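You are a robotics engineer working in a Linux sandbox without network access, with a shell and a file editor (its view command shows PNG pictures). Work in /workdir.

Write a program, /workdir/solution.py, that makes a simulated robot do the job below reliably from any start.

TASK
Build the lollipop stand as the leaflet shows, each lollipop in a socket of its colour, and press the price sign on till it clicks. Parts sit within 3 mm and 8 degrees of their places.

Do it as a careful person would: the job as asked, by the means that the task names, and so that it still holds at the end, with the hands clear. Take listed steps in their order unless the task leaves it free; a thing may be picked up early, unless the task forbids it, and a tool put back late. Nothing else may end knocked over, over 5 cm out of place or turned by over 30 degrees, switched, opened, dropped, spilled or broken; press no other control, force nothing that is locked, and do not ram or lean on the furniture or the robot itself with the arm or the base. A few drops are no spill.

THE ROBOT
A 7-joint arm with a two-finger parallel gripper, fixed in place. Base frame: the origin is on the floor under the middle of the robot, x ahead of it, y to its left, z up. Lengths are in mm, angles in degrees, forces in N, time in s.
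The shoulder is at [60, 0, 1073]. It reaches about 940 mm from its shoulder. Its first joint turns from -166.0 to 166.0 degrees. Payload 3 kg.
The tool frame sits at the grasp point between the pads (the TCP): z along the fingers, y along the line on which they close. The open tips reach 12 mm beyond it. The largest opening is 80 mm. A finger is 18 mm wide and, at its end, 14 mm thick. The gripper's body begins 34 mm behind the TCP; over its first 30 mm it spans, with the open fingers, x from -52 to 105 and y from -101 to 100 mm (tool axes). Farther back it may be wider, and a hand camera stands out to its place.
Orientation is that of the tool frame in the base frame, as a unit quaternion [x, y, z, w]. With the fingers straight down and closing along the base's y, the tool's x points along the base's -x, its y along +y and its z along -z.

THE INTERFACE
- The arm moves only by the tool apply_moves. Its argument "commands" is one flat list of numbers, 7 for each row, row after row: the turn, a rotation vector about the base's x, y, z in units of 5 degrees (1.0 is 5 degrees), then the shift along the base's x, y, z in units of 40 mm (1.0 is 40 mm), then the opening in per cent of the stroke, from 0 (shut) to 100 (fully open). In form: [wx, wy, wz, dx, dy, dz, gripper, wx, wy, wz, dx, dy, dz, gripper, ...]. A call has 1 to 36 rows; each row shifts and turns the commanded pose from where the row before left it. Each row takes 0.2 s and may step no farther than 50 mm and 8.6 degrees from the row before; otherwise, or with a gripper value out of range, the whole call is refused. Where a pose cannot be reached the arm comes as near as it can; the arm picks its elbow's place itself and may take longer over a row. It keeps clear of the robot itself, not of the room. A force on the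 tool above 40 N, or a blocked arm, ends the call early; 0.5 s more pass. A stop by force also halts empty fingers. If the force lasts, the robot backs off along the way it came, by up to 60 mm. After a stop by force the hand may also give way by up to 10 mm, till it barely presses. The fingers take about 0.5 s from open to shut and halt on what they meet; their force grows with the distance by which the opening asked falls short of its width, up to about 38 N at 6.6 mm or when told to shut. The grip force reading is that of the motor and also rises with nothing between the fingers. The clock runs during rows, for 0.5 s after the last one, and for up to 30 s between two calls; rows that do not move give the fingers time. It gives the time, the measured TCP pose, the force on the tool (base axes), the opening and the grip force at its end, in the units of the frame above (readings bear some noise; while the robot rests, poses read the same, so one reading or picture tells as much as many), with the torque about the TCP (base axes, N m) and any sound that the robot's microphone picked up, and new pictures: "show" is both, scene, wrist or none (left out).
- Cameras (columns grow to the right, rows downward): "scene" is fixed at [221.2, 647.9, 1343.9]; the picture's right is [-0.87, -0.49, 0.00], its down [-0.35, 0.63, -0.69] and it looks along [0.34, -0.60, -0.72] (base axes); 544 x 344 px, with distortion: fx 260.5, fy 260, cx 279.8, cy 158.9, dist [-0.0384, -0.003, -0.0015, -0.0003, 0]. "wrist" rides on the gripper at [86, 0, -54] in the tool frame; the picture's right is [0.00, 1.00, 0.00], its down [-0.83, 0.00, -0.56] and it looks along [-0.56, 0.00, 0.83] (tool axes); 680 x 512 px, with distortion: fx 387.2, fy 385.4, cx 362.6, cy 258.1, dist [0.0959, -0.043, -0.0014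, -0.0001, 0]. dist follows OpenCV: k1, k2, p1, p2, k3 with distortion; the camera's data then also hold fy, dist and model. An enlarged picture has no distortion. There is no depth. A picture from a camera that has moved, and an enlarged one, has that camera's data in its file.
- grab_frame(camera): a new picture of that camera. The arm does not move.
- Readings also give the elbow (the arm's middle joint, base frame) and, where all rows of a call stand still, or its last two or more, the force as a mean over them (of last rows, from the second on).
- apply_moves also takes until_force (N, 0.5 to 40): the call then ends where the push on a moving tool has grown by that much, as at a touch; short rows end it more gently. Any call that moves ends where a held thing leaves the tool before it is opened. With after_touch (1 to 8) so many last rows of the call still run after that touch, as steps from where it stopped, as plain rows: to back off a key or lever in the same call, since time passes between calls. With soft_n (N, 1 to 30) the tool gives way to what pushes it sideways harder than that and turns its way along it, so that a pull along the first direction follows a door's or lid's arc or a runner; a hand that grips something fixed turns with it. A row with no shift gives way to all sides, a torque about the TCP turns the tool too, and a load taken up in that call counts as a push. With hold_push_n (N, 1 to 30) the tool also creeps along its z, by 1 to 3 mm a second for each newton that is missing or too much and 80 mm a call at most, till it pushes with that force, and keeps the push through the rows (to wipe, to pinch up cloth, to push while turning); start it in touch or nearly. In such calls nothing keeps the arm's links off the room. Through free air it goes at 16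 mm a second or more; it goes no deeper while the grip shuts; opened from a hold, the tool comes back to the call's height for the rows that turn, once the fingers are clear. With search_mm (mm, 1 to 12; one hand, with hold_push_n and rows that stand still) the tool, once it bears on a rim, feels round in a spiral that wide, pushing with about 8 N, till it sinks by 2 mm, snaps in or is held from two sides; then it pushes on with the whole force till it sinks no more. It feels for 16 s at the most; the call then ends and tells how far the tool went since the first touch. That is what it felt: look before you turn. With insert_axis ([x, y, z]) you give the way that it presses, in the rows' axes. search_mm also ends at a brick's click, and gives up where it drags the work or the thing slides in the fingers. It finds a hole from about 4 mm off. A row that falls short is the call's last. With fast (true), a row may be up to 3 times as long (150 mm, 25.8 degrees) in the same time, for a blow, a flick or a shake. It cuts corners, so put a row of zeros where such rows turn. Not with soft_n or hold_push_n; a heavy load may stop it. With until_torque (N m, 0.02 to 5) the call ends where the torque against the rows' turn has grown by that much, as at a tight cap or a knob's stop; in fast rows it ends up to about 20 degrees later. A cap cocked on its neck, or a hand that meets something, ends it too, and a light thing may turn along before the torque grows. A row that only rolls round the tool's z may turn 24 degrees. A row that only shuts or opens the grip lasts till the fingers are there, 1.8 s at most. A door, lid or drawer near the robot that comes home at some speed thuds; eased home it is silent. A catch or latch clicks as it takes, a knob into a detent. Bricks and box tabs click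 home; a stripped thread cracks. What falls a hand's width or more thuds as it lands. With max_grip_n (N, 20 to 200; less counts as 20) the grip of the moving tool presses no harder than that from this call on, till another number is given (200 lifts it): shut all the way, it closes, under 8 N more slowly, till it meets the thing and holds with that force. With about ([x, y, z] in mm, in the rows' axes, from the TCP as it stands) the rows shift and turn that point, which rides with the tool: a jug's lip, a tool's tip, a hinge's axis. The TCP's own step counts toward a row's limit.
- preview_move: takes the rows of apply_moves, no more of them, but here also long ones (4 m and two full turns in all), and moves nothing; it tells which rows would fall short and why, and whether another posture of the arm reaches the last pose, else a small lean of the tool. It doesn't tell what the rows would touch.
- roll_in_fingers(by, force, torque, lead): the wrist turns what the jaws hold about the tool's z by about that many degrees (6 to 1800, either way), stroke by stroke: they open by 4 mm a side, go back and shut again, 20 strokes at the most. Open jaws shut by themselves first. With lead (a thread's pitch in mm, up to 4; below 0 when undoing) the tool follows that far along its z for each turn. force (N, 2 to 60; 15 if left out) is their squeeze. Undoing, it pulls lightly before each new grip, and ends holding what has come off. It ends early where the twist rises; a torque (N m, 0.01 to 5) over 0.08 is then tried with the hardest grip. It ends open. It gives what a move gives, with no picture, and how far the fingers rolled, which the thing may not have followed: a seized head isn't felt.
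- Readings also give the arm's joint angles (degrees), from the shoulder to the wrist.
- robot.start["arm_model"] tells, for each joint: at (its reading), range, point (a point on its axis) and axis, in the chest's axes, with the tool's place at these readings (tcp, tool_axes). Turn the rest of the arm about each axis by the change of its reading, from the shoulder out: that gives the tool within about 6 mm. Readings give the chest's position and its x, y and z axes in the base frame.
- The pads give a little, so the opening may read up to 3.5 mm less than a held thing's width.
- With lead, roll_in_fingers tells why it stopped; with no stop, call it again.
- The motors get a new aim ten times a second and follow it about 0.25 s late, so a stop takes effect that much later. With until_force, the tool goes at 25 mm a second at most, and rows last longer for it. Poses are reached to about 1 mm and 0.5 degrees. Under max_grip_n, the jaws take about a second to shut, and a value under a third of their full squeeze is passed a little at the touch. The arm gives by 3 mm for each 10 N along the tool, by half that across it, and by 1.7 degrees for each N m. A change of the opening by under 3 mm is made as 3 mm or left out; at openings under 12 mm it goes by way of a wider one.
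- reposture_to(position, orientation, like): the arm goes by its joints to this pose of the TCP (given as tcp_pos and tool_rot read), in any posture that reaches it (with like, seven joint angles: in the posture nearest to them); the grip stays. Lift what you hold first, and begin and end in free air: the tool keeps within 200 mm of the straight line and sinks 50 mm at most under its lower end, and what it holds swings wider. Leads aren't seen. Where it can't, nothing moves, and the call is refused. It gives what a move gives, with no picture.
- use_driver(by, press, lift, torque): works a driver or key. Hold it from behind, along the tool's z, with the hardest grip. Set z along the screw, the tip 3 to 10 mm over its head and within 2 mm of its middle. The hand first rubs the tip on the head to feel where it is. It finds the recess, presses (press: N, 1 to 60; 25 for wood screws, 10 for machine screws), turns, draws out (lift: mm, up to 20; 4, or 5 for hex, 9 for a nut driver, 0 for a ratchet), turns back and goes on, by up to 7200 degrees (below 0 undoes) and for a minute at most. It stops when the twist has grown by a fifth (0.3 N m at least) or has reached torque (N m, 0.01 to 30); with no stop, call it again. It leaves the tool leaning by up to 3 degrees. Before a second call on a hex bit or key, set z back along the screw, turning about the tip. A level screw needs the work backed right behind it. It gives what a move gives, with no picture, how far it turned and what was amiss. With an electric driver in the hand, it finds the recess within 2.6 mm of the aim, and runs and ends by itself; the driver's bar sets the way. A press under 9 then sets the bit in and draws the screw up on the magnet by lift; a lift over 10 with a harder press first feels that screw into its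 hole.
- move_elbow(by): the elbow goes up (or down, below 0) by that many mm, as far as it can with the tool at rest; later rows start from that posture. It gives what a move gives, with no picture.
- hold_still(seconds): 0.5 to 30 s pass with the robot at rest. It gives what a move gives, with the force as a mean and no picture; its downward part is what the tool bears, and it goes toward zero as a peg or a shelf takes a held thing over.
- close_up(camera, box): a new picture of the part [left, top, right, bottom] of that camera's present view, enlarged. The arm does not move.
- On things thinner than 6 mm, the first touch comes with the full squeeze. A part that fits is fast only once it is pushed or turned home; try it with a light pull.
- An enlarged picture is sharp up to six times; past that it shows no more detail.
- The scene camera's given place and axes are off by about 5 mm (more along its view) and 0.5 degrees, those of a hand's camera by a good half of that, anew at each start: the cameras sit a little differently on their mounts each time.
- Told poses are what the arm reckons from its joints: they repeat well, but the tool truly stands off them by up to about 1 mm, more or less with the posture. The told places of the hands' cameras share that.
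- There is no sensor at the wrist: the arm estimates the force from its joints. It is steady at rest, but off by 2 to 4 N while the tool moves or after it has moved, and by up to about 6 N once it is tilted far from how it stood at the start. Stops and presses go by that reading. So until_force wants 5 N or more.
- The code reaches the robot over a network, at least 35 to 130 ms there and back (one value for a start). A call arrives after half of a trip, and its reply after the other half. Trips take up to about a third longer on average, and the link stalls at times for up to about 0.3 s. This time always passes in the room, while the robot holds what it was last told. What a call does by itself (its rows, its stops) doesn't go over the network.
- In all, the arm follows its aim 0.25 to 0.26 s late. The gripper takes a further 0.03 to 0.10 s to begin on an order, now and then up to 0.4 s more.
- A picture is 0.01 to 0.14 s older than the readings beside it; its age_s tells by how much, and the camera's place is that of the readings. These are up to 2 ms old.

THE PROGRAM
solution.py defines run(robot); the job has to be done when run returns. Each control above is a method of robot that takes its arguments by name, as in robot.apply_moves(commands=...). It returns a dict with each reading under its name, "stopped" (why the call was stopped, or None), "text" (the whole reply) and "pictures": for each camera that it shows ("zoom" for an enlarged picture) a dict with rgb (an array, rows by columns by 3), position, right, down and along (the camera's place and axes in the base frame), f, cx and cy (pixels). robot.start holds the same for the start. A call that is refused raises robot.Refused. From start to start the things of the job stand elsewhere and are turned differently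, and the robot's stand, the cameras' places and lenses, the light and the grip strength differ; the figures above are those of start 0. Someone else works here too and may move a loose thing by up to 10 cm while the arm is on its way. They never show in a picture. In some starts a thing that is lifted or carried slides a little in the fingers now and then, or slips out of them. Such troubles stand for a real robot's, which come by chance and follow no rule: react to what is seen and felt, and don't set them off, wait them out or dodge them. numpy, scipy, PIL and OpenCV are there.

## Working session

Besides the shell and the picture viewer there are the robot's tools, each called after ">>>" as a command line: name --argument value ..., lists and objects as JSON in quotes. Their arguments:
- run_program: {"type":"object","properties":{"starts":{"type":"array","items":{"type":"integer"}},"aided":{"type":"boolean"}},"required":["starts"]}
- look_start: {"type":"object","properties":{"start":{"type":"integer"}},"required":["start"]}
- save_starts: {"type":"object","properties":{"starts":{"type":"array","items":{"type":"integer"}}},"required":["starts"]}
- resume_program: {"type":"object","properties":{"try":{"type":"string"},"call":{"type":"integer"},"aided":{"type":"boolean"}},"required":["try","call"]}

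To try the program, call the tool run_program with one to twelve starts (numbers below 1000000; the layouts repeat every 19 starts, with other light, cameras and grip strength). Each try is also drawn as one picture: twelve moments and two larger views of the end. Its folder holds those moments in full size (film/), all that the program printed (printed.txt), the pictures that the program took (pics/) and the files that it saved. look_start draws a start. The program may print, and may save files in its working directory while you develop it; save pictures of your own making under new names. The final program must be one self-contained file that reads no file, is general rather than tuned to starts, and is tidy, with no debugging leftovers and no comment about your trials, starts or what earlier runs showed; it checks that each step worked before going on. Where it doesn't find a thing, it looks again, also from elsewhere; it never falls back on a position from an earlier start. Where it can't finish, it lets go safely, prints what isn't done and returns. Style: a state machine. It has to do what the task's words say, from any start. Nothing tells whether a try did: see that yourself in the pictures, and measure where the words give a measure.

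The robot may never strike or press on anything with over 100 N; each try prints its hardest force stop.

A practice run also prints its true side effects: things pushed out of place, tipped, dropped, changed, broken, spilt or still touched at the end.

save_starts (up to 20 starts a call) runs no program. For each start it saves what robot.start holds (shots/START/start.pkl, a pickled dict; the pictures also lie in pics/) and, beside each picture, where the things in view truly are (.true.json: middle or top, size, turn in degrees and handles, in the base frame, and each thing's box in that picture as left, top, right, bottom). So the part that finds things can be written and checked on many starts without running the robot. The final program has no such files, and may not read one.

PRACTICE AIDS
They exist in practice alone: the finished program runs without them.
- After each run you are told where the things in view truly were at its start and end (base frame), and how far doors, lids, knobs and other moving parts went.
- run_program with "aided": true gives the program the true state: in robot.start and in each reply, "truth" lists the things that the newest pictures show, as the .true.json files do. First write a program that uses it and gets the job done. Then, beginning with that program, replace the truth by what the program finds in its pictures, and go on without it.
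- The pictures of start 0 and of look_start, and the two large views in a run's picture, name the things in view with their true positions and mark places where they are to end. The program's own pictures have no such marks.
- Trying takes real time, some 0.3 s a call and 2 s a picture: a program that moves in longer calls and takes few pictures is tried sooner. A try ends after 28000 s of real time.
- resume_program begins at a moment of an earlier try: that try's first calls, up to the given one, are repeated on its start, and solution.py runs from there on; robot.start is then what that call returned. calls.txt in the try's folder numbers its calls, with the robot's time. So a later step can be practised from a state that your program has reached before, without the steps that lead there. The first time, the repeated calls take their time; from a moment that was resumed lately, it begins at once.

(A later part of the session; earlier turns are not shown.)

```bash
cd /workdir && ls && ls runs && cat lib0.py && cat kin0.py
```

```text
geo.py
kin0.py
lib0.py
m1.py
m2.py
m3.py
m4.py
mont.py
pics
runs
shots
solution.py
start0
tmp
002_start1
003_start2
004_start2
005_start2
006_start2
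007_start2
008_start2
009_start2
010_start2
import numpy as np, cv2, pickle
from scipy.spatial.transform import Rotation as Rot
def unit(v):
    v=np.asarray(v,float); return v/np.linalg.norm(v)
CAM_P=np.array([86.,0,-54]); CAM_R=np.array([[0,1,0],[-0.8272,0,-0.5618],[-0.5618,0,0.8272]]).T
class Arm:
    def __init__(s,robot):
        s.r=robot; s.take(robot.start); s.g=100.; s.n=0
    def take(s,o):
        s.o=o; s.p=np.array(o['tcp_pos'],float); s.R=Rot.from_quat(o['tool_rot']).as_matrix(); return o
    def rows(s,p,R,g,step=45,ang=8,p0=None,R0=None):
        p0=s.p if p0 is None else p0; R0=s.R if R0 is None else R0
        d=np.asarray(p,float)-p0; w=Rot.from_matrix(R@R0.T).as_rotvec(degrees=True)
        n=max(1,int(np.ceil(max(np.linalg.norm(d)/step,np.linalg.norm(w)/ang))))
        return [list(w/n/5)+list(d/n/40)+[g] for _ in range(n)]
    def go(s,p=None,R=None,g=None,step=45,ang=8,wait=0,**kw):
        p=s.p if p is None else p; R=s.R if R is None else R
        if g is not None: s.g=g
        rows=s.rows(p,R,s.g,step,ang)+[[0]*6+[s.g]]*wait
        for i in range(0,len(rows),36):
            o=s.take(s.r.apply_moves(commands=[float(x) for r in rows[i:i+36] for x in r],**kw))
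            if o['stopped']: break
        e=np.linalg.norm(s.p-p); a=Rot.from_matrix(R@s.R.T).magnitude()*57.3
        print('go t=%.1f'%o['t'],np.round(s.p,1),'err',np.round(s.p-p,1),'%.2f'%a,'F',o['ft_force'],'w',o['gripper_width'],o['stopped'] or '',np.round(o['joint angles']).astype(int))
        return o
    def look(s,cam,target,g=None):
        z=unit(np.asarray(target,float)-cam)
        x=unit(np.cross([0,0,1.],z)); y=np.cross(z,x)
        R=np.column_stack([x,y,z])@CAM_R.T
        return s.go(np.asarray(cam)-R@CAM_P,R,g,wait=2)
    def pic(s,name,cam='wrist',box=None):
        o=s.r.grab_frame(camera=cam) if box is None else s.r.close_up(camera=cam,box=[int(b) for b in box])
        p=o['pictures'][cam if box is None else 'zoom']
        pickle.dump(dict(p,tcp=s.p,R=s.R),open(name+'.pkl','wb'))
        cv2.imwrite(name+'.png',p['rgb'][...,::-1])
        return p
def proj(c,P):
    P=np.atleast_2d(P)-c['position']; z=P@c['along']; x=P@c['right']/z; y=P@c['down']/z
    if 'dist' in c:
        k1,k2,p1,p2,k3=c['dist']; r2=x*x+y*y; f=1+k1*r2+k2*r2**2+k3*r2**3
        x,y=x*f+2*p1*x*y+p2*(r2+2*x*x),y*f+p1*(r2+2*y*y)+2*p2*x*y
    return np.column_stack([c['cx']+c['f']*x,c['cy']+c.get('fy',c['f'])*y])
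def ray(c,uv):
    uv=np.atleast_2d(np.asarray(uv,float))
    K=np.array([[c['f'],0,c['cx']],[0,c.get('fy',c['f']),c['cy']],[0,0,1]])
    n=cv2.undistortPoints(uv.reshape(-1,1,2),K,np.array(c.get('dist',np.zeros(5)),float)).reshape(-1,2)
    return n[:,:1]*c['right']+n[:,1:]*c['down']+c['along']
def onplane(c,uv,z):
    d=ray(c,uv); return c['position']+d*((z-c['position'][2])/d[:,2:])
def down(az):
    a=np.radians(az); x=-np.array([np.cos(a),np.sin(a),0]); z=np.array([0,0,-1.])
    return np.column_stack([x,np.cross(z,x),z])
def zbox(c,P,z):
    u=proj(c,P)[0]; h,w=c['rgb'].shape[:2]; u=np.clip(u,[w/z/2,h/z/2],[w-w/z/2,h-h/z/2])
    return [u[0]-w/z/2,u[1]-h/z/2,u[0]+w/z/2,u[1]+h/z/2]
def rodrigues(axis, angle):
    K=np.cross(np.eye(3),axis); a=np.asarray(angle)[...,None,None]
    return np.eye(3)+np.sin(a)*K+(1-np.cos(a))*(K@K)
class Kin:
    def __init__(s,start):
        m=start['arm_model']; ch=np.array(start['chest position'])
        s.q0=np.array(m['at']); s.lim=np.array(m['range']); s.pts=np.array(m['point'])+ch
        s.ax=np.array([unit(a) for a in m['axis']]); s.R0=np.array(m['tool_axes']).T; s.p0=np.array(m['tcp'])+ch
    def fk(s,q):
        n=len(q); R=np.tile(np.eye(3),(n,1,1)); t=np.zeros((n,3)); P=[]; A=[]
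        for j in range(7):
            p=R@s.pts[j]+t; P.append(p); A.append(R@s.ax[j])
            R=R@rodrigues(s.ax[j],np.radians(q[:,j]-s.q0[j])); t=p-R@s.pts[j]
        return R@s.p0+t,R@s.R0,np.stack(P,1),np.stack(A,1)
    def ik(s,p,R):
        p=np.atleast_2d(p); R=R.reshape(-1,3,3); az=np.degrees(np.arctan2(p[:,1],p[:,0]-60))
        q=np.tile([0,20,0,110,0,55,0.],(len(p),1)); q[:,0]=az
        haz=np.degrees(np.arctan2(R[:,1,1],R[:,0,1]))-90
        q[:,6]=(az-haz+225)%360-225
        for i in range(40):
            pp,RR,P,A=s.fk(q)
            e=np.hstack([(p-pp)/200,Rot.from_matrix(R@RR.transpose(0,2,1)).as_rotvec()])
            J=np.concatenate([np.cross(A,pp[:,None]-P)/200,A],2); J[:,2]=0
            d=(J@np.linalg.solve(J.transpose(0,2,1)@J+.003*np.eye(6),e[...,None]))[...,0]
            q=np.clip(q+np.degrees(d)*np.minimum(1,.3/(np.abs(d).max(1,keepdims=True)+1e-9)),s.lim[:,0],s.lim[:,1])
        return q,np.linalg.norm(e,axis=1)*200
def tilt(az,t):
    R=down(az); return Rot.from_rotvec(R[:,1]*np.radians(-t)).as_matrix()@R
def dirv(a): return np.array([np.cos(np.radians(a)),np.sin(np.radians(a)),0])
Z=np.array([0,0,1.])
def jump(a,k,p,R):
    q,e=k.ik(np.array(p,float),R)
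    o=a.take(a.r.reposture_to(position=[float(x) for x in p],orientation=[float(x) for x in Rot.from_matrix(R).as_quat()],like=[float(x) for x in q[0]]))
    print('jump t=%.1f'%o['t'],np.round(a.p-p,1),q[0].round(),e.round(1),o['joint angles'],o['stopped'])
def say(a,tag):
    print(tag,[l for l in a.o['text'].split('\n') if not l.startswith(('chest','elbow','joint','tool_rot'))])
def zoomat(a,name,P,z,cam='wrist'):
    c=dict(position=a.p+a.R@CAM_P,right=a.R@CAM_R[:,0],down=a.R@CAM_R[:,1],along=a.R@CAM_R[:,2],f=387.2,cx=362.6,cy=258.1,rgb=np.zeros((512,680))) if cam=='wrist' else a.r.start['pictures']['scene']
    a.pic(name,cam,box=zbox(c,np.array(P,float),z))
```

```bash
cd /workdir && cat geo.py && cat m4.py && cat mont.py && ls shots/0 shots/0/pics && cat shots/0/pics/000_scene.true.json | head -c 3000
```

```text
"""dev tool: measure part dimensions by multi-view edge fitting"""
import numpy as np, cv2, pickle
from lib0 import *
from scipy.ndimage import gaussian_filter1d
def T4(R=np.eye(3),p=(0,0,0)):
    T=np.eye(4); T[:3,:3]=R; T[:3,3]=p; return T
def exp6(x): return T4(Rot.from_rotvec(np.radians(x[3:6])).as_matrix(),x[:3])
def xf(T,P): return P@T[:3,:3].T+T[:3,3]
def line(a,b,n=8):
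    a,b=np.array(a,float),np.array(b,float); t=(np.arange(n)+.8)/(n+.6)
    return np.hstack([a+t[:,None]*(b-a),np.tile(unit(b-a),(n,1))])
def rect(hx,hy,z,n=6,c=(0,0)):
    q=[(c[0]+sx*hx,c[1]+sy*hy,z) for sx,sy in((1,1),(-1,1),(-1,-1),(1,-1))]
    return np.vstack([line(q[i],q[(i+1)%4],n) for i in range(4)])
def posts(hx,hy,z0,z1,n=6,c=(0,0)):
    return np.vstack([line((c[0]+sx*hx,c[1]+sy*hy,z0),(c[0]+sx*hx,c[1]+sy*hy,z1),n) for sx,sy in((1,1),(-1,1),(-1,-1),(1,-1))])
def circ(c,r,z,n=16):
    a=np.arange(n)*2*np.pi/n
    return np.column_stack([c[0]+r*np.cos(a),c[1]+r*np.sin(a),0*a+z,-np.sin(a),np.cos(a),0*a])
def sides(c,r,z0,z1,eye,n=4):
    d=eye[:2]-c; a=np.arctan2(d[1],d[0]); b=np.arccos(min(1,r/np.linalg.norm(d)))
    return np.vstack([line((c[0]+r*np.cos(a+s*b),c[1]+r*np.sin(a+s*b),z0),(c[0]+r*np.cos(a+s*b),c[1]+r*np.sin(a+s*b),z1),n) for s in(1,-1)])
def outline(c,r,eye,n=40):
    v=eye-c; d=np.linalg.norm(v); v=v/d; e=unit(np.cross(v,[.01,.02,1])); f=np.cross(v,e); a=np.arange(n)[:,None]*2*np.pi/n
    rr=r*np.sqrt(1-r*r/d/d)
    return np.hstack([c+v*r*r/d+rr*(np.cos(a)*e+np.sin(a)*f),-np.sin(a)*e+np.cos(a)*f])
def prism(c,rx,ry,z0,z1,n=4):
    a=np.arange(n)*2*np.pi/n; A=np.column_stack([np.cos(a),np.sin(a),0*a])
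    b=A[:,:2]@c+np.where(np.arange(n)%2,ry,rx)*(np.cos(np.pi/n) if n>4 else 1)
    return np.vstack([A,[0,0,1],[0,0,-1]]),np.r_[b,z1,-z0]
def hidden(P,eye,solids,eps=.25):
    h=np.zeros(len(P),bool); D=eye-P
    for A,b in solids:
        num=b-eps-P@A.T; den=D@A.T; den[np.abs(den)<1e-9]=1e-9; t=num/den
        h|=np.where(den<0,t,0).max(1).clip(0)<np.where(den>0,t,1).min(1).clip(None,1)
    return h
def camT(c): return T4(np.column_stack([c['right'],c['down'],c['along']]),c['position'])
def pr(c,Q): return np.column_stack([c['cx']+c['f']*Q[:,0]/Q[:,2],c['cy']+c.get('fy',c['f'])*Q[:,1]/Q[:,2]])
def measure(img,uv,n,rad):
    st=max(.5,rad/12); s=np.arange(-30,31)*st; t=n[:,::-1]*[1,-1]
    prof=0
    for k in(-2,-1,0,1,2):
        q=(uv[:,None]+s[None,:,None]*n[:,None]+k*t[:,None]).astype(np.float32)
        prof=prof+cv2.remap(img,q[...,0],q[...,1],cv2.INTER_LINEAR,borderMode=cv2.BORDER_REPLICATE)/5
    g=np.linalg.norm(gaussian_filter1d(prof,max(1,1./st),axis=1,order=1),axis=2)
    g=g/(gaussian_filter1d(prof.mean(2),3,axis=1)+20)
    pk=(g[:,1:-1]>=g[:,2:])&(g[:,1:-1]>g[:,:-2]); w=g**2/(g**2+.02**2)
    i=np.argmax(pk*(w*g**.3*np.exp(-.5*(s/rad)**2))[:,1:-1],1)+1; k=np.arange(len(uv))
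    a,b,c=g[k,i-1],g[k,i],g[k,i+1]
    return s[i]+st*np.clip(.5*(a-c)/(a-2*b+c-1e-9),-1,1),w[k,i]
def solve(views,model,x0,sig,rads,draw=None):
    """model(x,k)->(T_cam_part, edges, solids)"""
    x=np.array(x0,float); sig=np.array(sig,float)
    imgs=[v['rgb'].astype(np.float32) for v in views]
    for rad in rads:
        H=np.diag(1/sig**2); G=(np.array(x0)-x)/sig**2; info=[]
        for k,v in enumerate(views):
            T,E,S=model(x,k); eye=np.linalg.inv(T)[:3,3]
            Q=xf(T,E[:,:3]); uv=pr(v,Q); h,w=imgs[k].shape[:2]
            ok=~hidden(E[:,:3],eye,S)&(uv[:,0]>4)&(uv[:,0]<w-5)&(uv[:,1]>4)&(uv[:,1]<h-5)
            if not ok.any(): continue
            uv=uv[ok]; t=pr(v,xf(T,E[ok,:3]+.1*E[ok,3:]))-uv; t/=np.linalg.norm(t,axis=1)[:,None]; n=t[:,::-1]*[1,-1]
            sc=v['f']/Q[ok,2].mean()
            d,wt=measure(imgs[k],uv,n,rad*sc)
            J=np.zeros((len(uv),len(x)))
            for j in range(len(x)):
                y=x.copy(); y[j]+=1e-3; T2,E2,_=model(y,k)
                J[:,j]=((pr(v,xf(T2,E2[ok,:3]))-uv)*n).sum(1)*1e3
            W=wt/(1+(d/(.6*rad*sc))**2)**2
            H+=J.T@(J*W[:,None]); G+=J.T@(W*d); info.append((k,uv,n,d,wt,sc))
        x+=np.linalg.solve(H,G)
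    if draw:
        out=[]
        for k,uv,n,d,wt,sc in info:
            im=np.clip(views[k]['rgb']*1.3,0,255).astype(np.uint8).copy()
            for p,dd,w in zip(uv,d,wt): cv2.circle(im,tuple(np.round(p*8).astype(int)),12,(0,255,255) if abs(dd)<1.5 and w>.3 else (255,0,255),-1,cv2.LINE_AA,3)
            out.append(im)
        while len(out)%3: out.append(out[0]*0)
        cv2.imwrite(draw,np.vstack([np.hstack(out[i:i+3]) for i in range(0,len(out),3)])[...,::-1])
    print('inl',[(round(float(np.mean((abs(d)<1)&(wt>.3))),2),round(float(np.median(abs(d))/sc),3)) for k,uv,n,d,wt,sc in info])
    return x,np.sqrt(np.diag(np.linalg.inv(H)))
def load(run,name,n): return [pickle.load(open(f'runs/{run}/{name}{i}.pkl','rb')) for i in n]
def measure_part(views,shape,dims,pose,fixed={},rads=(3,3,3,2,2,1.5,1,1,.6,.6,.4,.3,.3,.2,.2),draw='tmp/a.png',he=np.zeros(6),psig=(5,5,.01,.01,.01,5),vs=2):
    names=list(dims); nd=len(names)
    def model(x,k):
        D=dict(fixed,**dict(zip(names,x[:nd])))
        P=exp6(x[nd:nd+6]*[1,1,1,0,0,0])@pose@exp6(x[nd:nd+6]*[0,0,0,1,1,1])
        T=np.linalg.inv(camT(views[k])@exp6(he)@exp6(x[nd+6+6*k:nd+12+6*k]))@P
        return (T,)+shape(D,np.linalg.inv(T)[:3,3])
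    x0=np.r_[[dims[n] for n in names],np.zeros(6+6*len(views))]
    sv=np.tile([vs]*3+[.15*vs]*3,len(views))
    x,_=solve(views,model,x0,np.r_[[.001]*nd,psig,sv],rads[:6])
    x,sd=solve(views,model,x,np.r_[[2]*nd,psig,sv],rads[5:],draw)
    print({n:(round(float(a),2),round(float(b),2)) for n,a,b in zip(names,x,sd)}); print('pose',np.round(x[nd:nd+6],2)); print(np.round(x[nd+6:].reshape(-1,6),2))
    return x
def at(x,y,z,yaw): return T4(Rot.from_euler('z',yaw,degrees=True).as_matrix(),(x,y,z))
from geo import *
def wheel(n,r,R):
    def f(eye):
        E=[rect(14,14,35),rect(8.4,8.4,35,4),posts(14,14,5,35)]
        S=[prism((0,0),r,r,0,5,16),prism((0,0),14,14,0,35)]
        for i in range(n):
            c=R*np.array([np.cos(i*2*np.pi/n),np.sin(i*2*np.pi/n)])
            E+=[circ(c,6.5,25),circ(c,7.5,5),sides(c,7,13,17,eye,2),circ(c,3.9,25,12)]
            S.append(prism(c,6.7,6.7,0,25,16))
        return np.vstack(E),S
    return f
def spacer(eye): return np.vstack([rect(14,14,45,10),rect(14,14,0,10),posts(14,14,0,45,10),rect(8.4,8.4,45,8)]),[prism((0,0),14,14,0,45)]
def foot(eye): return np.vstack([rect(4.8,4.8,205,8),rect(7,7,201,8),posts(7,7,22,201,40),circ((0,0),62,0,50)]),[prism((0,0),7,7,0,201),prism((0,0),62,62,0,9.6,16)]
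r='006_start2'
V=[(v,0) for v in load(r,'large',range(4))]+[(v,1) for v in load(r,'small',range(5))]+[(v,2) for v in load(r,'spacer',range(3))]+[(v,3) for v in load(r,'top',range(5))+load(r,'base',range(3))]
shapes=[wheel(8,82,72),wheel(4,48,38),spacer,foot]; P0=[(841,165,-130),(725,-27,129),(718,243,177),(630,333,-5)]
def model(x,k):
    v,o=V[k]; d=x[6+3*o:9+3*o]+P0[o]
    T=np.linalg.inv(camT(v)@exp6(x[:6])@exp6(x[19+6*k:25+6*k]))@at(d[0],d[1],740+x[18],d[2])
    return (T,)+shapes[o](np.linalg.inv(T)[:3,3])
n=len(V)
x0=np.zeros(19+6*n); x0[:6]=[-1,-5,-1,0,0,0]
import geo
x,sd=solve([v for v,o in V],model,x0,np.r_[[5]*3,[.5]*3,[1]*12,.01,np.tile([.4]*3+[.05]*3,n)],(2,2,1.5,1,.7,.5,.3,.3))
np.set_printoptions(suppress=True,precision=2)
print(x[:19]); print(sd[:6]); print(x[19:].reshape(-1,6))
he=x[:6]; np.save('tmp/he2.npy',he)
for g,nm in((80,'fing100_a'),(80,'fing100_b')):
    c=pickle.load(open(f'runs/{r}/{nm}.pkl','rb')); T=np.linalg.inv(T4(c['R'],c['tcp']))@camT(c); print(T.round(3))
import sys,cv2,numpy as np
out=sys.argv[1]; cols=int(sys.argv[2]); sc=float(sys.argv[3])
ims=[cv2.imread(f) for f in sys.argv[4:]]
h,w=ims[0].shape[:2]
ims=[cv2.resize(i,(int(w*sc),int(h*sc)),interpolation=cv2.INTER_AREA) for i in ims]
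while len(ims)%cols: ims.append(ims[0]*0)
cv2.imwrite(out,np.vstack([np.hstack(ims[i:i+cols]) for i in range(0,len(ims),cols)]))
shots/0:
pics
start.pkl

shots/0/pics:
000_scene.json
000_scene.png
000_scene.true.json
000_wrist.json
000_wrist.png
000_wrist.true.json
{"time_s": 0.0, "things": [{"name": "lollipop stand foot", "centre": [685.0, 361.0, 843.0], "size": [124.0, 124.0, 205.0], "yaw": 47.0, "tilt": 0, "foot_top_z": [740.0, 945.0], "box": [164, 130, 210, 204]}, {"name": "large socket wheel", "centre": [862.0, 221.0, 757.0], "size": [164.0, 164.0, 35.0], "yaw": 53.0, "tilt": 0, "foot_top_z": [740.0, 775.0], "box": [153, 120, 202, 155]}, {"name": "square spacer", "centre": [532.0, 267.0, 762.0], "size": [28.0, 28.0, 45.0], "yaw": -26.0, "tilt": 0, "foot_top_z": [740.0, 785.0], "box": [241, 168, 257, 189]}, {"name": "small socket wheel", "centre": [749.0, 63.0, 757.0], "size": [96.0, 96.0, 35.0], "yaw": -32.0, "tilt": 0, "foot_top_z": [740.0, 775.0], "box": [219, 112, 244, 132]}, {"name": "strawberry lollipop", "centre": [472.0, 427.0, 790.0], "size": [26.0, 25.0, 88.0], "yaw": 127.0, "tilt": 2, "foot_top_z": [746.0, 834.0], "box": [224, 213, 236, 233]}, {"name": "apple lollipop", "centre": [408.0, 316.0, 790.0], "size": [26.0, 25.0, 88.0], "yaw": 127.0, "tilt": 2, "foot_top_z": [746.0, 834.0], "box": [273, 190, 285, 209]}, {"name": "strawberry lollipop", "centre": [487.0, 503.0, 790.0], "size": [26.0, 25.0, 88.0], "yaw": 127.0, "tilt": 2, "foot_top_z": [745.0, 834.0], "box": [197, 238, 210, 256]}, {"name": "apple lollipop", "centre": [425.0, 392.0, 790.0], "size": [26.0, 25.0, 88.0], "yaw": 127.0, "tilt": 2, "foot_top_z": [745.0, 834.0], "box": [250, 210, 262, 230]}, {"name": "strawberry lollipop", "centre": [348.0, 399.0, 790.0], "size": [26.0, 25.0, 88.0], "yaw":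 127.0, "tilt": 2, "foot_top_z": [746.0, 834.0], "box": [279, 227, 290, 247]}, {"name": "apple lollipop", "centre": [548.0, 421.0, 790.0], "size": [26.0, 25.0, 88.0], "yaw": 127.0, "tilt": 2, "foot_top_z": [746.0, 834.0], "box": [201, 199, 212, 218]}, {"name": "strawberry lollipop", "centre": [457.0, 352.0, 790.0], "size": [26.0, 25.0, 88.0], "yaw": 127.0, "tilt": 2, "foot_top_z": [746.0, 834.0], "box": [247, 193, 259, 210]}, {"name": "apple lollipop", "centre": [441.0, 470.0, 790.0], "size": [26.0, 25.0, 88.0], "yaw": 127.0, "tilt": 2, "foot_top_z": [746.0, 834.0], "box": [224, 235, 236, 254]}, {"name": "mango lollipop", "centre": [377.0, 358.0, 790.0], "size": [26.0, 25.0, 88.0], "yaw": 127.0, "tilt": 2, "foot_top_z": [745.0, 834.0], "box": [276, 209, 287, 228]}, {"name": "mango lollipop", "centre": [518.0, 461.0, 790.0], "size": [26.0, 25.0, 88.0], "yaw": 127.0, "tilt": 2, "foot_top_z": [745.0, 834.0], "box": [199, 217, 211, 236]}, {"name": "mango lollipop", "centre": [394.0, 434.0, 790.0], "size": [26.0, 25.0, 88.0], "yaw": 127.0, "tilt": 2, "foot_top_z": [746.0, 834.0], "box": [251, 231, 264, 250]}, {"name": "mango lollipop", "centre": [503.0, 385.0, 790.0], "size": [26.0, 25.0, 88.0], "yaw": 127.0, "tilt": 2, "foot_top_z": [746.0, 834.0], "box": [224, 195, 236, 214]}]}
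```

```bash
cd /workdir && python mont.py tmp/a.png 3 1.0 shots/{0,1,2,3,4,5,6,7,8}/pics/000_scene.png && python mont.py tmp/b.png 3 1.0 shots/{9,10,11,12,13,14,15,16,17,18}/pics/000_scene.png; ls runs/006_start2 runs/008_start2 | head -120; cat runs/006_start2/../008_start2/printed.txt | head -50
```

```text
runs/006_start2:
ball0.pkl
ball0.png
ball1.pkl
ball1.png
ball2.pkl
ball2.png
ball3.pkl
ball3.png
base0.pkl
base0.png
base1.pkl
base1.png
base2.pkl
base2.png
calls.txt
film
film.png
fing100_a.pkl
fing100_a.png
fing100_b.pkl
fing100_b.png
fing25_a.pkl
fing25_a.png
fing25_b.pkl
fing25_b.png
fing60_a.pkl
fing60_a.png
fing60_b.pkl
fing60_b.png
large0.pkl
large0.png
large1.pkl
large1.png
large2.pkl
large2.png
large3.pkl
large3.png
pics
printed.txt
sign0.pkl
sign0.png
sign1.pkl
sign1.png
sign2.pkl
sign2.png
sign3.pkl
sign3.png
sign4.pkl
sign4.png
sign5.pkl
sign5.png
small0.pkl
small0.png
small1.pkl
small1.png
small2.pkl
small2.png
small3.pkl
small3.png
small4.pkl
small4.png
solution.py
spacer0.pkl
spacer0.png
spacer1.pkl
spacer1.png
spacer2.pkl
spacer2.png
top0.pkl
top0.png
top1.pkl
top1.png
top2.pkl
top2.png
top3.pkl
top3.png
top4.pkl
top4.png

runs/008_start2:
L_d.pkl
L_d.png
L_e.pkl
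L_e.png
L_g.pkl
L_g.png
L_h.pkl
L_h.png
L_hs.pkl
L_hs.png
L_is.pkl
L_is.png
L_l.pkl
L_l.png
L_ls.pkl
L_ls.png
S_d.pkl
S_d.png
S_e.pkl
S_e.png
S_g.pkl
S_g.png
S_h.pkl
S_h.png
S_hs.pkl
S_hs.png
S_is.pkl
S_is.png
S_l.pkl
S_l.png
S_ls.pkl
S_ls.png
calls.txt
end.pkl
end.png
film
film.png
lol_a.pkl
lol_a.png
jump t=3.5 [0.1 0.8 0.2] [ 13.  21.   0. 101.  -6.  33.  12.] [0.] [13.7, 21.3, -0.8, 101.1, -5.3, 32.7, 11.6] None
go t=6.1 [769.8 158.  821.5] err [ 0.5 -0.7  0. ] 0.34 F [-1.4, -0.1, 0.2] w 36.0  [ 15  44  -3 102  -7  10  16]
go t=7.7 [768.5 158.7 761.6] err [-0.8 -0.   0.1] 0.41 F [-1.1, -0.6, 0.4] w 36.0  [16 51 -4 99 -8  5 16]
go t=8.7 [769.1 158.9 761.6] err [-0.2  0.2  0.1] 0.40 F [0.0, -0.5, 0.2] w 36.0  [16 52 -4 99 -7  5 16]
go t=9.7 [769.1 159.  761.6] err [0.  0.1 0. ] 0.00 F [0.0, 0.2, 0.3] w 14.2  [16 52 -4 99 -7  5 16]
grip ['t: 9.7', 'tcp_pos: [769.1, 159.0, 761.6]', 'ft_force: [0.0, 0.2, 0.3]', 'mean force: [-0.01, -0.53, 0.17]', 'wrist_torque: [-0.32, 0.02, -0.02]', 'gripper_width: 14.2', 'grasp_force: 29.2']
go t=11.2 [770.1 157.9 771.5] err [ 0.8 -0.8  0. ] 0.35 F [-1.4, -1.3, -2.2] w 14.2  [15 50 -3 99 -8  6 16]
go t=13.7 [768.4 159.  988.9] err [-0.9  0.3 -1.1] 0.24 F [1.5, 1.4, -2.7] w 14.2  [ 15  26  -2 104  -6  26  13]
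go t=16.3 [574.8 287.7 998. ] err [-0.   1.   1.5] 0.38 F [-0.6, -0.6, -1.1] w 14.2  [ 11   5  18 134  10  17 -20]
hover ['t: 16.3', 'tcp_pos: [574.8, 287.7, 998.0]', 'ft_force: [-0.6, -0.6, -1.1]', 'mean force: [-1.14, -0.38, -1.15]', 'wrist_torque: [-0.08, -0.07, 0.0]', 'gripper_width: 14.2', 'grasp_force: 29.1']
go t=17.4 [575.4 286.  971.5] err [ 0.6 -0.7  0. ] 0.24 F [-1.0, 0.4, -0.7] w 14.2  [ 11   8  18 135  11  14 -22]
go t=19.7 [574.7 286.9 935.6] err [-0.1  0.2 -0.9] 0.35 F [-2.7, -1.2, 1.0] w 14.2  [ 12  12  18 135  10   8 -21]
in ['t: 19.7', 'tcp_pos: [574.7, 286.9, 935.6]', 'ft_force: [-2.7, -1.2, 1.0]', 'wrist_torque: [-0.06, -0.18, -0.05]', 'gripper_width: 14.2', 'grasp_force: 29.2']
go t=27.3 [575.2 286.8 781.1] err [ 0.4  0.1 10.6] 0.30 F [-0.4, -0.4, 0.8] w 14.2 stopped in row 34: the force on the tool changed by as much as was asked; the commanded pose now lies on the row's line, as far along as the tool got [ 17  36  12 131   6 -10 -21]
down ['t: 27.3', 'tcp_pos: [575.2, 286.8, 781.1]', 'ft_force: [-0.4, -0.4, 0.8]', 'wrist_torque: [-0.12, -0.1, -0.11]', 'gripper_width: 14.2', 'grasp_force: 29.4', "stopped in row 34: the force on the tool changed by as much as was asked; the commanded pose now lies on the row's line, as far along as the tool got"]
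go t=28.4 [575.2 286.9 781.3] err [0.  0.1 0.2] 0.50 F [-2.2, -0.1, -0.3] w 28.1  [ 17  36  12 130   6 -10 -21]
open ['t: 28.4', 'tcp_pos: [575.2, 286.9, 781.3]', 'ft_force: [-2.2, -0.1, -0.3]', 'mean force: [-1.67, -0.2, -0.03]', 'wrist_torque: [-0.09, -0.31, -0.06]', 'gripper_width: 28.1', 'grasp_force: 0.0']
go t=29.3 [564.5 278.6 807.6] err [-1.  -0.2 -0.9] 0.13 F [0.0, -0.6, 0.7] w 28.1  [ 15  30  14 135   6  -8 -21]
go t=31.8 [ 564.9  278.9 1049.7] err [ 0.4  0.3 -0.3] 0.23 F [-2.0, -1.1, 0.6] w 28.1  [  7  -3  22 134  13  25 -22]
jump t=34.0 [ 0.2  0.1 -0.2] [ 53.   6.   0. 114.  -0.  60.   3.] [0.] [51.8, 5.9, 1.2, 114.4, -0.1, 59.6, 3.1] None
go t=35.5 [407.5 460.4 871.1] err [ 0.5  0.4 -0.4] 0.15 F [0.3, 0.7, -1.3] w 44.1  [ 54  22  -1 122   1  37   2]
go t=37.0 [406.5 459.6 821.6] err [-0.5 -0.4  0.1] 0.13 F [-0.1, -0.2, 0.9] w 44.1  [ 54  28  -1 121   1  31   2]
go t=38.0 [407.8 459.9 821.6] err [ 0.8 -0.1  0.1] 0.19 F [-0.1, -1.4, 1.0] w 44.1  [ 54  28  -1 121   1  31   2]
go t=39.0 [407.7 459.9 821.5] err [-0.1  0.  -0.1] 0.15 F [0.0, -1.5, 1.0] w 24.6  [ 54  28  -1 121   1  31   2]
lolli ['t: 39.0', 'tcp_pos: [407.7, 459.9, 821.5]', 'ft_force: [0.0, -1.5, 1.0]', 'mean force: [-0.1, -1.43, 1.01]', 'wrist_torque: [0.03, -0.02, -0.02]', 'gripper_width: 24.6', 'grasp_force: 29.5']
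go t=40.6 [406.8 460.  861. ] err [-0.2  0.  -0.5] 0.17 F [-1.8, -0.8, -0.7] w 24.6  [ 54  23   0 122   0  36   3]
go t=42.0 [407.2 459.7 951.9] err [ 0.2 -0.3  0.4] 0.37 F [-0.4, -0.5, -0.8] w 24.6  [ 53  13   0 120   0  46   3]
go t=44.4 [558.8 339.3 919.3] err [ 0.5  0.  -0.7] 0.12 F [-1.2, -0.1, 0.0] w 24.6  [ 45  21 -11 115   6  45  36]
go t=45.6 [557.8 339.3 866.4] err [-0.5  0.   0.4] 0.23 F [0.6, 0.9, 0.1] w 24.6  [ 46  26 -12 116   8  39  34]
go t=48.7 [557.8 339.9 841.5] err [-0.5  0.6 11.5] 0.23 F [0.3, -0.3, 1.1] w 24.6 stopped in row 11: the force on the tool changed by as much as was asked; the commanded pose now lies on the row's line, as far along as the tool got [ 46  29 -11 116   9  36  33]
insert ['t: 48.7', 'tcp_pos: [557.8, 339.9, 841.5]', 'ft_force: [0.3, -0.3, 1.1]', 'wrist_torque: [-0.11, -0.09, 0.03]', 'gripper_width: 24.6', 'grasp_force: 29.1', "stopped in row 11: the force on the tool changed by as much as was asked; the commanded pose now lies on the row's line, as far along as the tool got"]
go t=49.8 [557.8 339.8 841.5] err [ 0.  -0.1  0. ] 0.67 F [-0.9, 0.0, -0.4] w 39.7  [ 45  29 -11 116  10  36  33]
go t=51.4 [ 558.   339.9 1050.3] err [0.2 0.1 0.3] 0.17 F [0.8, -0.5, 0.1] w 39.7  [ 46  11 -13 108   2  61  38]
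jump t=53.8 [-0.1  1.1 -0.3] [20. 29.  0. 81.  0. 70. 23.] [0.] [20.3, 28.8, 0.1, 81.2, -0.1, 70.0, 23.4] None
go t=56.1 [717.9 242.4 838.5] err [-0.1 -0.6  0.5] 0.12 F [0.3, -0.8, 1.0] w 55.7  [20 43  0 90  0 47 23]
go t=57.5 [718.2 242.7 788. ] err [ 0.2 -0.3  0. ] 0.02 F [-0.2, 0.3, -0.6] w 55.7  [20 49  0 88  0 43 23]
go t=58.5 [717.9 242.6 788.1] err [-0.1 -0.4  0.1] 0.12 F [-0.4, 0.5, -0.5] w 55.7  [20 49  0 88  0 43 23]
go t=59.6 [717.9 242.6 788.1] err [0. 0. 0.] 0.00 F [-0.3, 0.4, -0.7] w 27.3  [20 49  0 88  0 43 23]
spacer ['t: 59.6', 'tcp_pos: [717.9, 242.6, 788.1]', 'ft_force: [-0.3, 0.4, -0.7]', 'mean force: [-0.49, 0.44, -0.61]', 'wrist_torque: [-0.06, -0.07, 0.06]', 'gripper_width: 27.3', 'grasp_force: 28.7']
go t=61.4 [ 717.4  243.  1010.3] err [-0.6  0.   0.3] 0.12 F [0.0, 0.8, -1.2] w 27.3  [20 30  0 85  0 65 23]
go t=62.7 [ 630.5  333.4 1003.4] err [0.5 0.4 0.4] 0.12 F [-1.1, -0.9, -0.7] w 27.3  [28 23  3 97 -1 60 36]
go t=63.7 [ 630.2  333.  1002.9] err [ 0.2  0.  -0.1] 0.12 F [0.8, 0.5, -0.8] w 27.3  [28 23  3 97 -1 60 36]
go t=68.6 [629.7 332.7 911.4] err [-0.3 -0.3 11.4] 0.12 F [-1.4, 1.4, 1.3] w 27.3 stopped in row 21: the force on the tool changed by as much as was asked; the commanded pose now lies on the row's line, as far along as the tool got [ 28  30   3 101  -2  49  36]
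spacer down ['t: 68.6', 'tcp_pos: [629.7, 332.7, 911.4]', 'ft_force: [-1.4, 1.4, 1.3]', 'wrist_torque: [-0.25, -0.14, 0.0]', 'gripper_width: 27.3', 'grasp_force: 29.7', "stopped in row 21: the force on the tool changed by as much as was asked; the commanded pose now lies on the row's line, as far along as the tool got"]
go t=69.6 [629.7 332.7 911.4] err [0. 0. 0.] 0.00 F [-1.1, 1.8, 0.6] w 48.1  [ 28  30   3 101  -2  49  36]
released ['t: 69.6', 'tcp_pos: [629.7, 332.7, 911.4]', 'ft_force: [-1.1, 1.8, 0.6]', 'mean force: [-1.18, 1.59, 0.8]', 'wrist_torque: [-0.26, -0.13, 0.01]', 'gripper_width: 48.1', 'grasp_force: 0.1']
go t=70.8 [ 629.2  332.9 1011.2] err [-0.5  0.2 -0.2] 0.00 F [-1.0, -0.4, -0.2] w 48.1  [28 22  3 97 -1 61 36]
up ['t: 70.8', 'tcp_pos: [629.2, 332.9, 1011.2]', 'ft_force: [-1.0, -0.4, -0.2]', 'wrist_torque: [-0.02, -0.22, -0.11]', 'gripper_width: 48.1', 'grasp_force: 0.0']
jump t=74.2 [ 0.2 -0.4  0.6] [ -8.   8.   0. 117.  38.  38. -74.] [0.] [-8.5, 8.4, 0.7, 117.5, 37.7, 37.9, -74.0] None
go t=76.0 [695.4 -50.4 821.9] err [-0.1  0.5  0.4] 0.15 F [-1.7, -0.2, 0.9] w 36.2  [ -14   34   11  116   61   18 -102]
```

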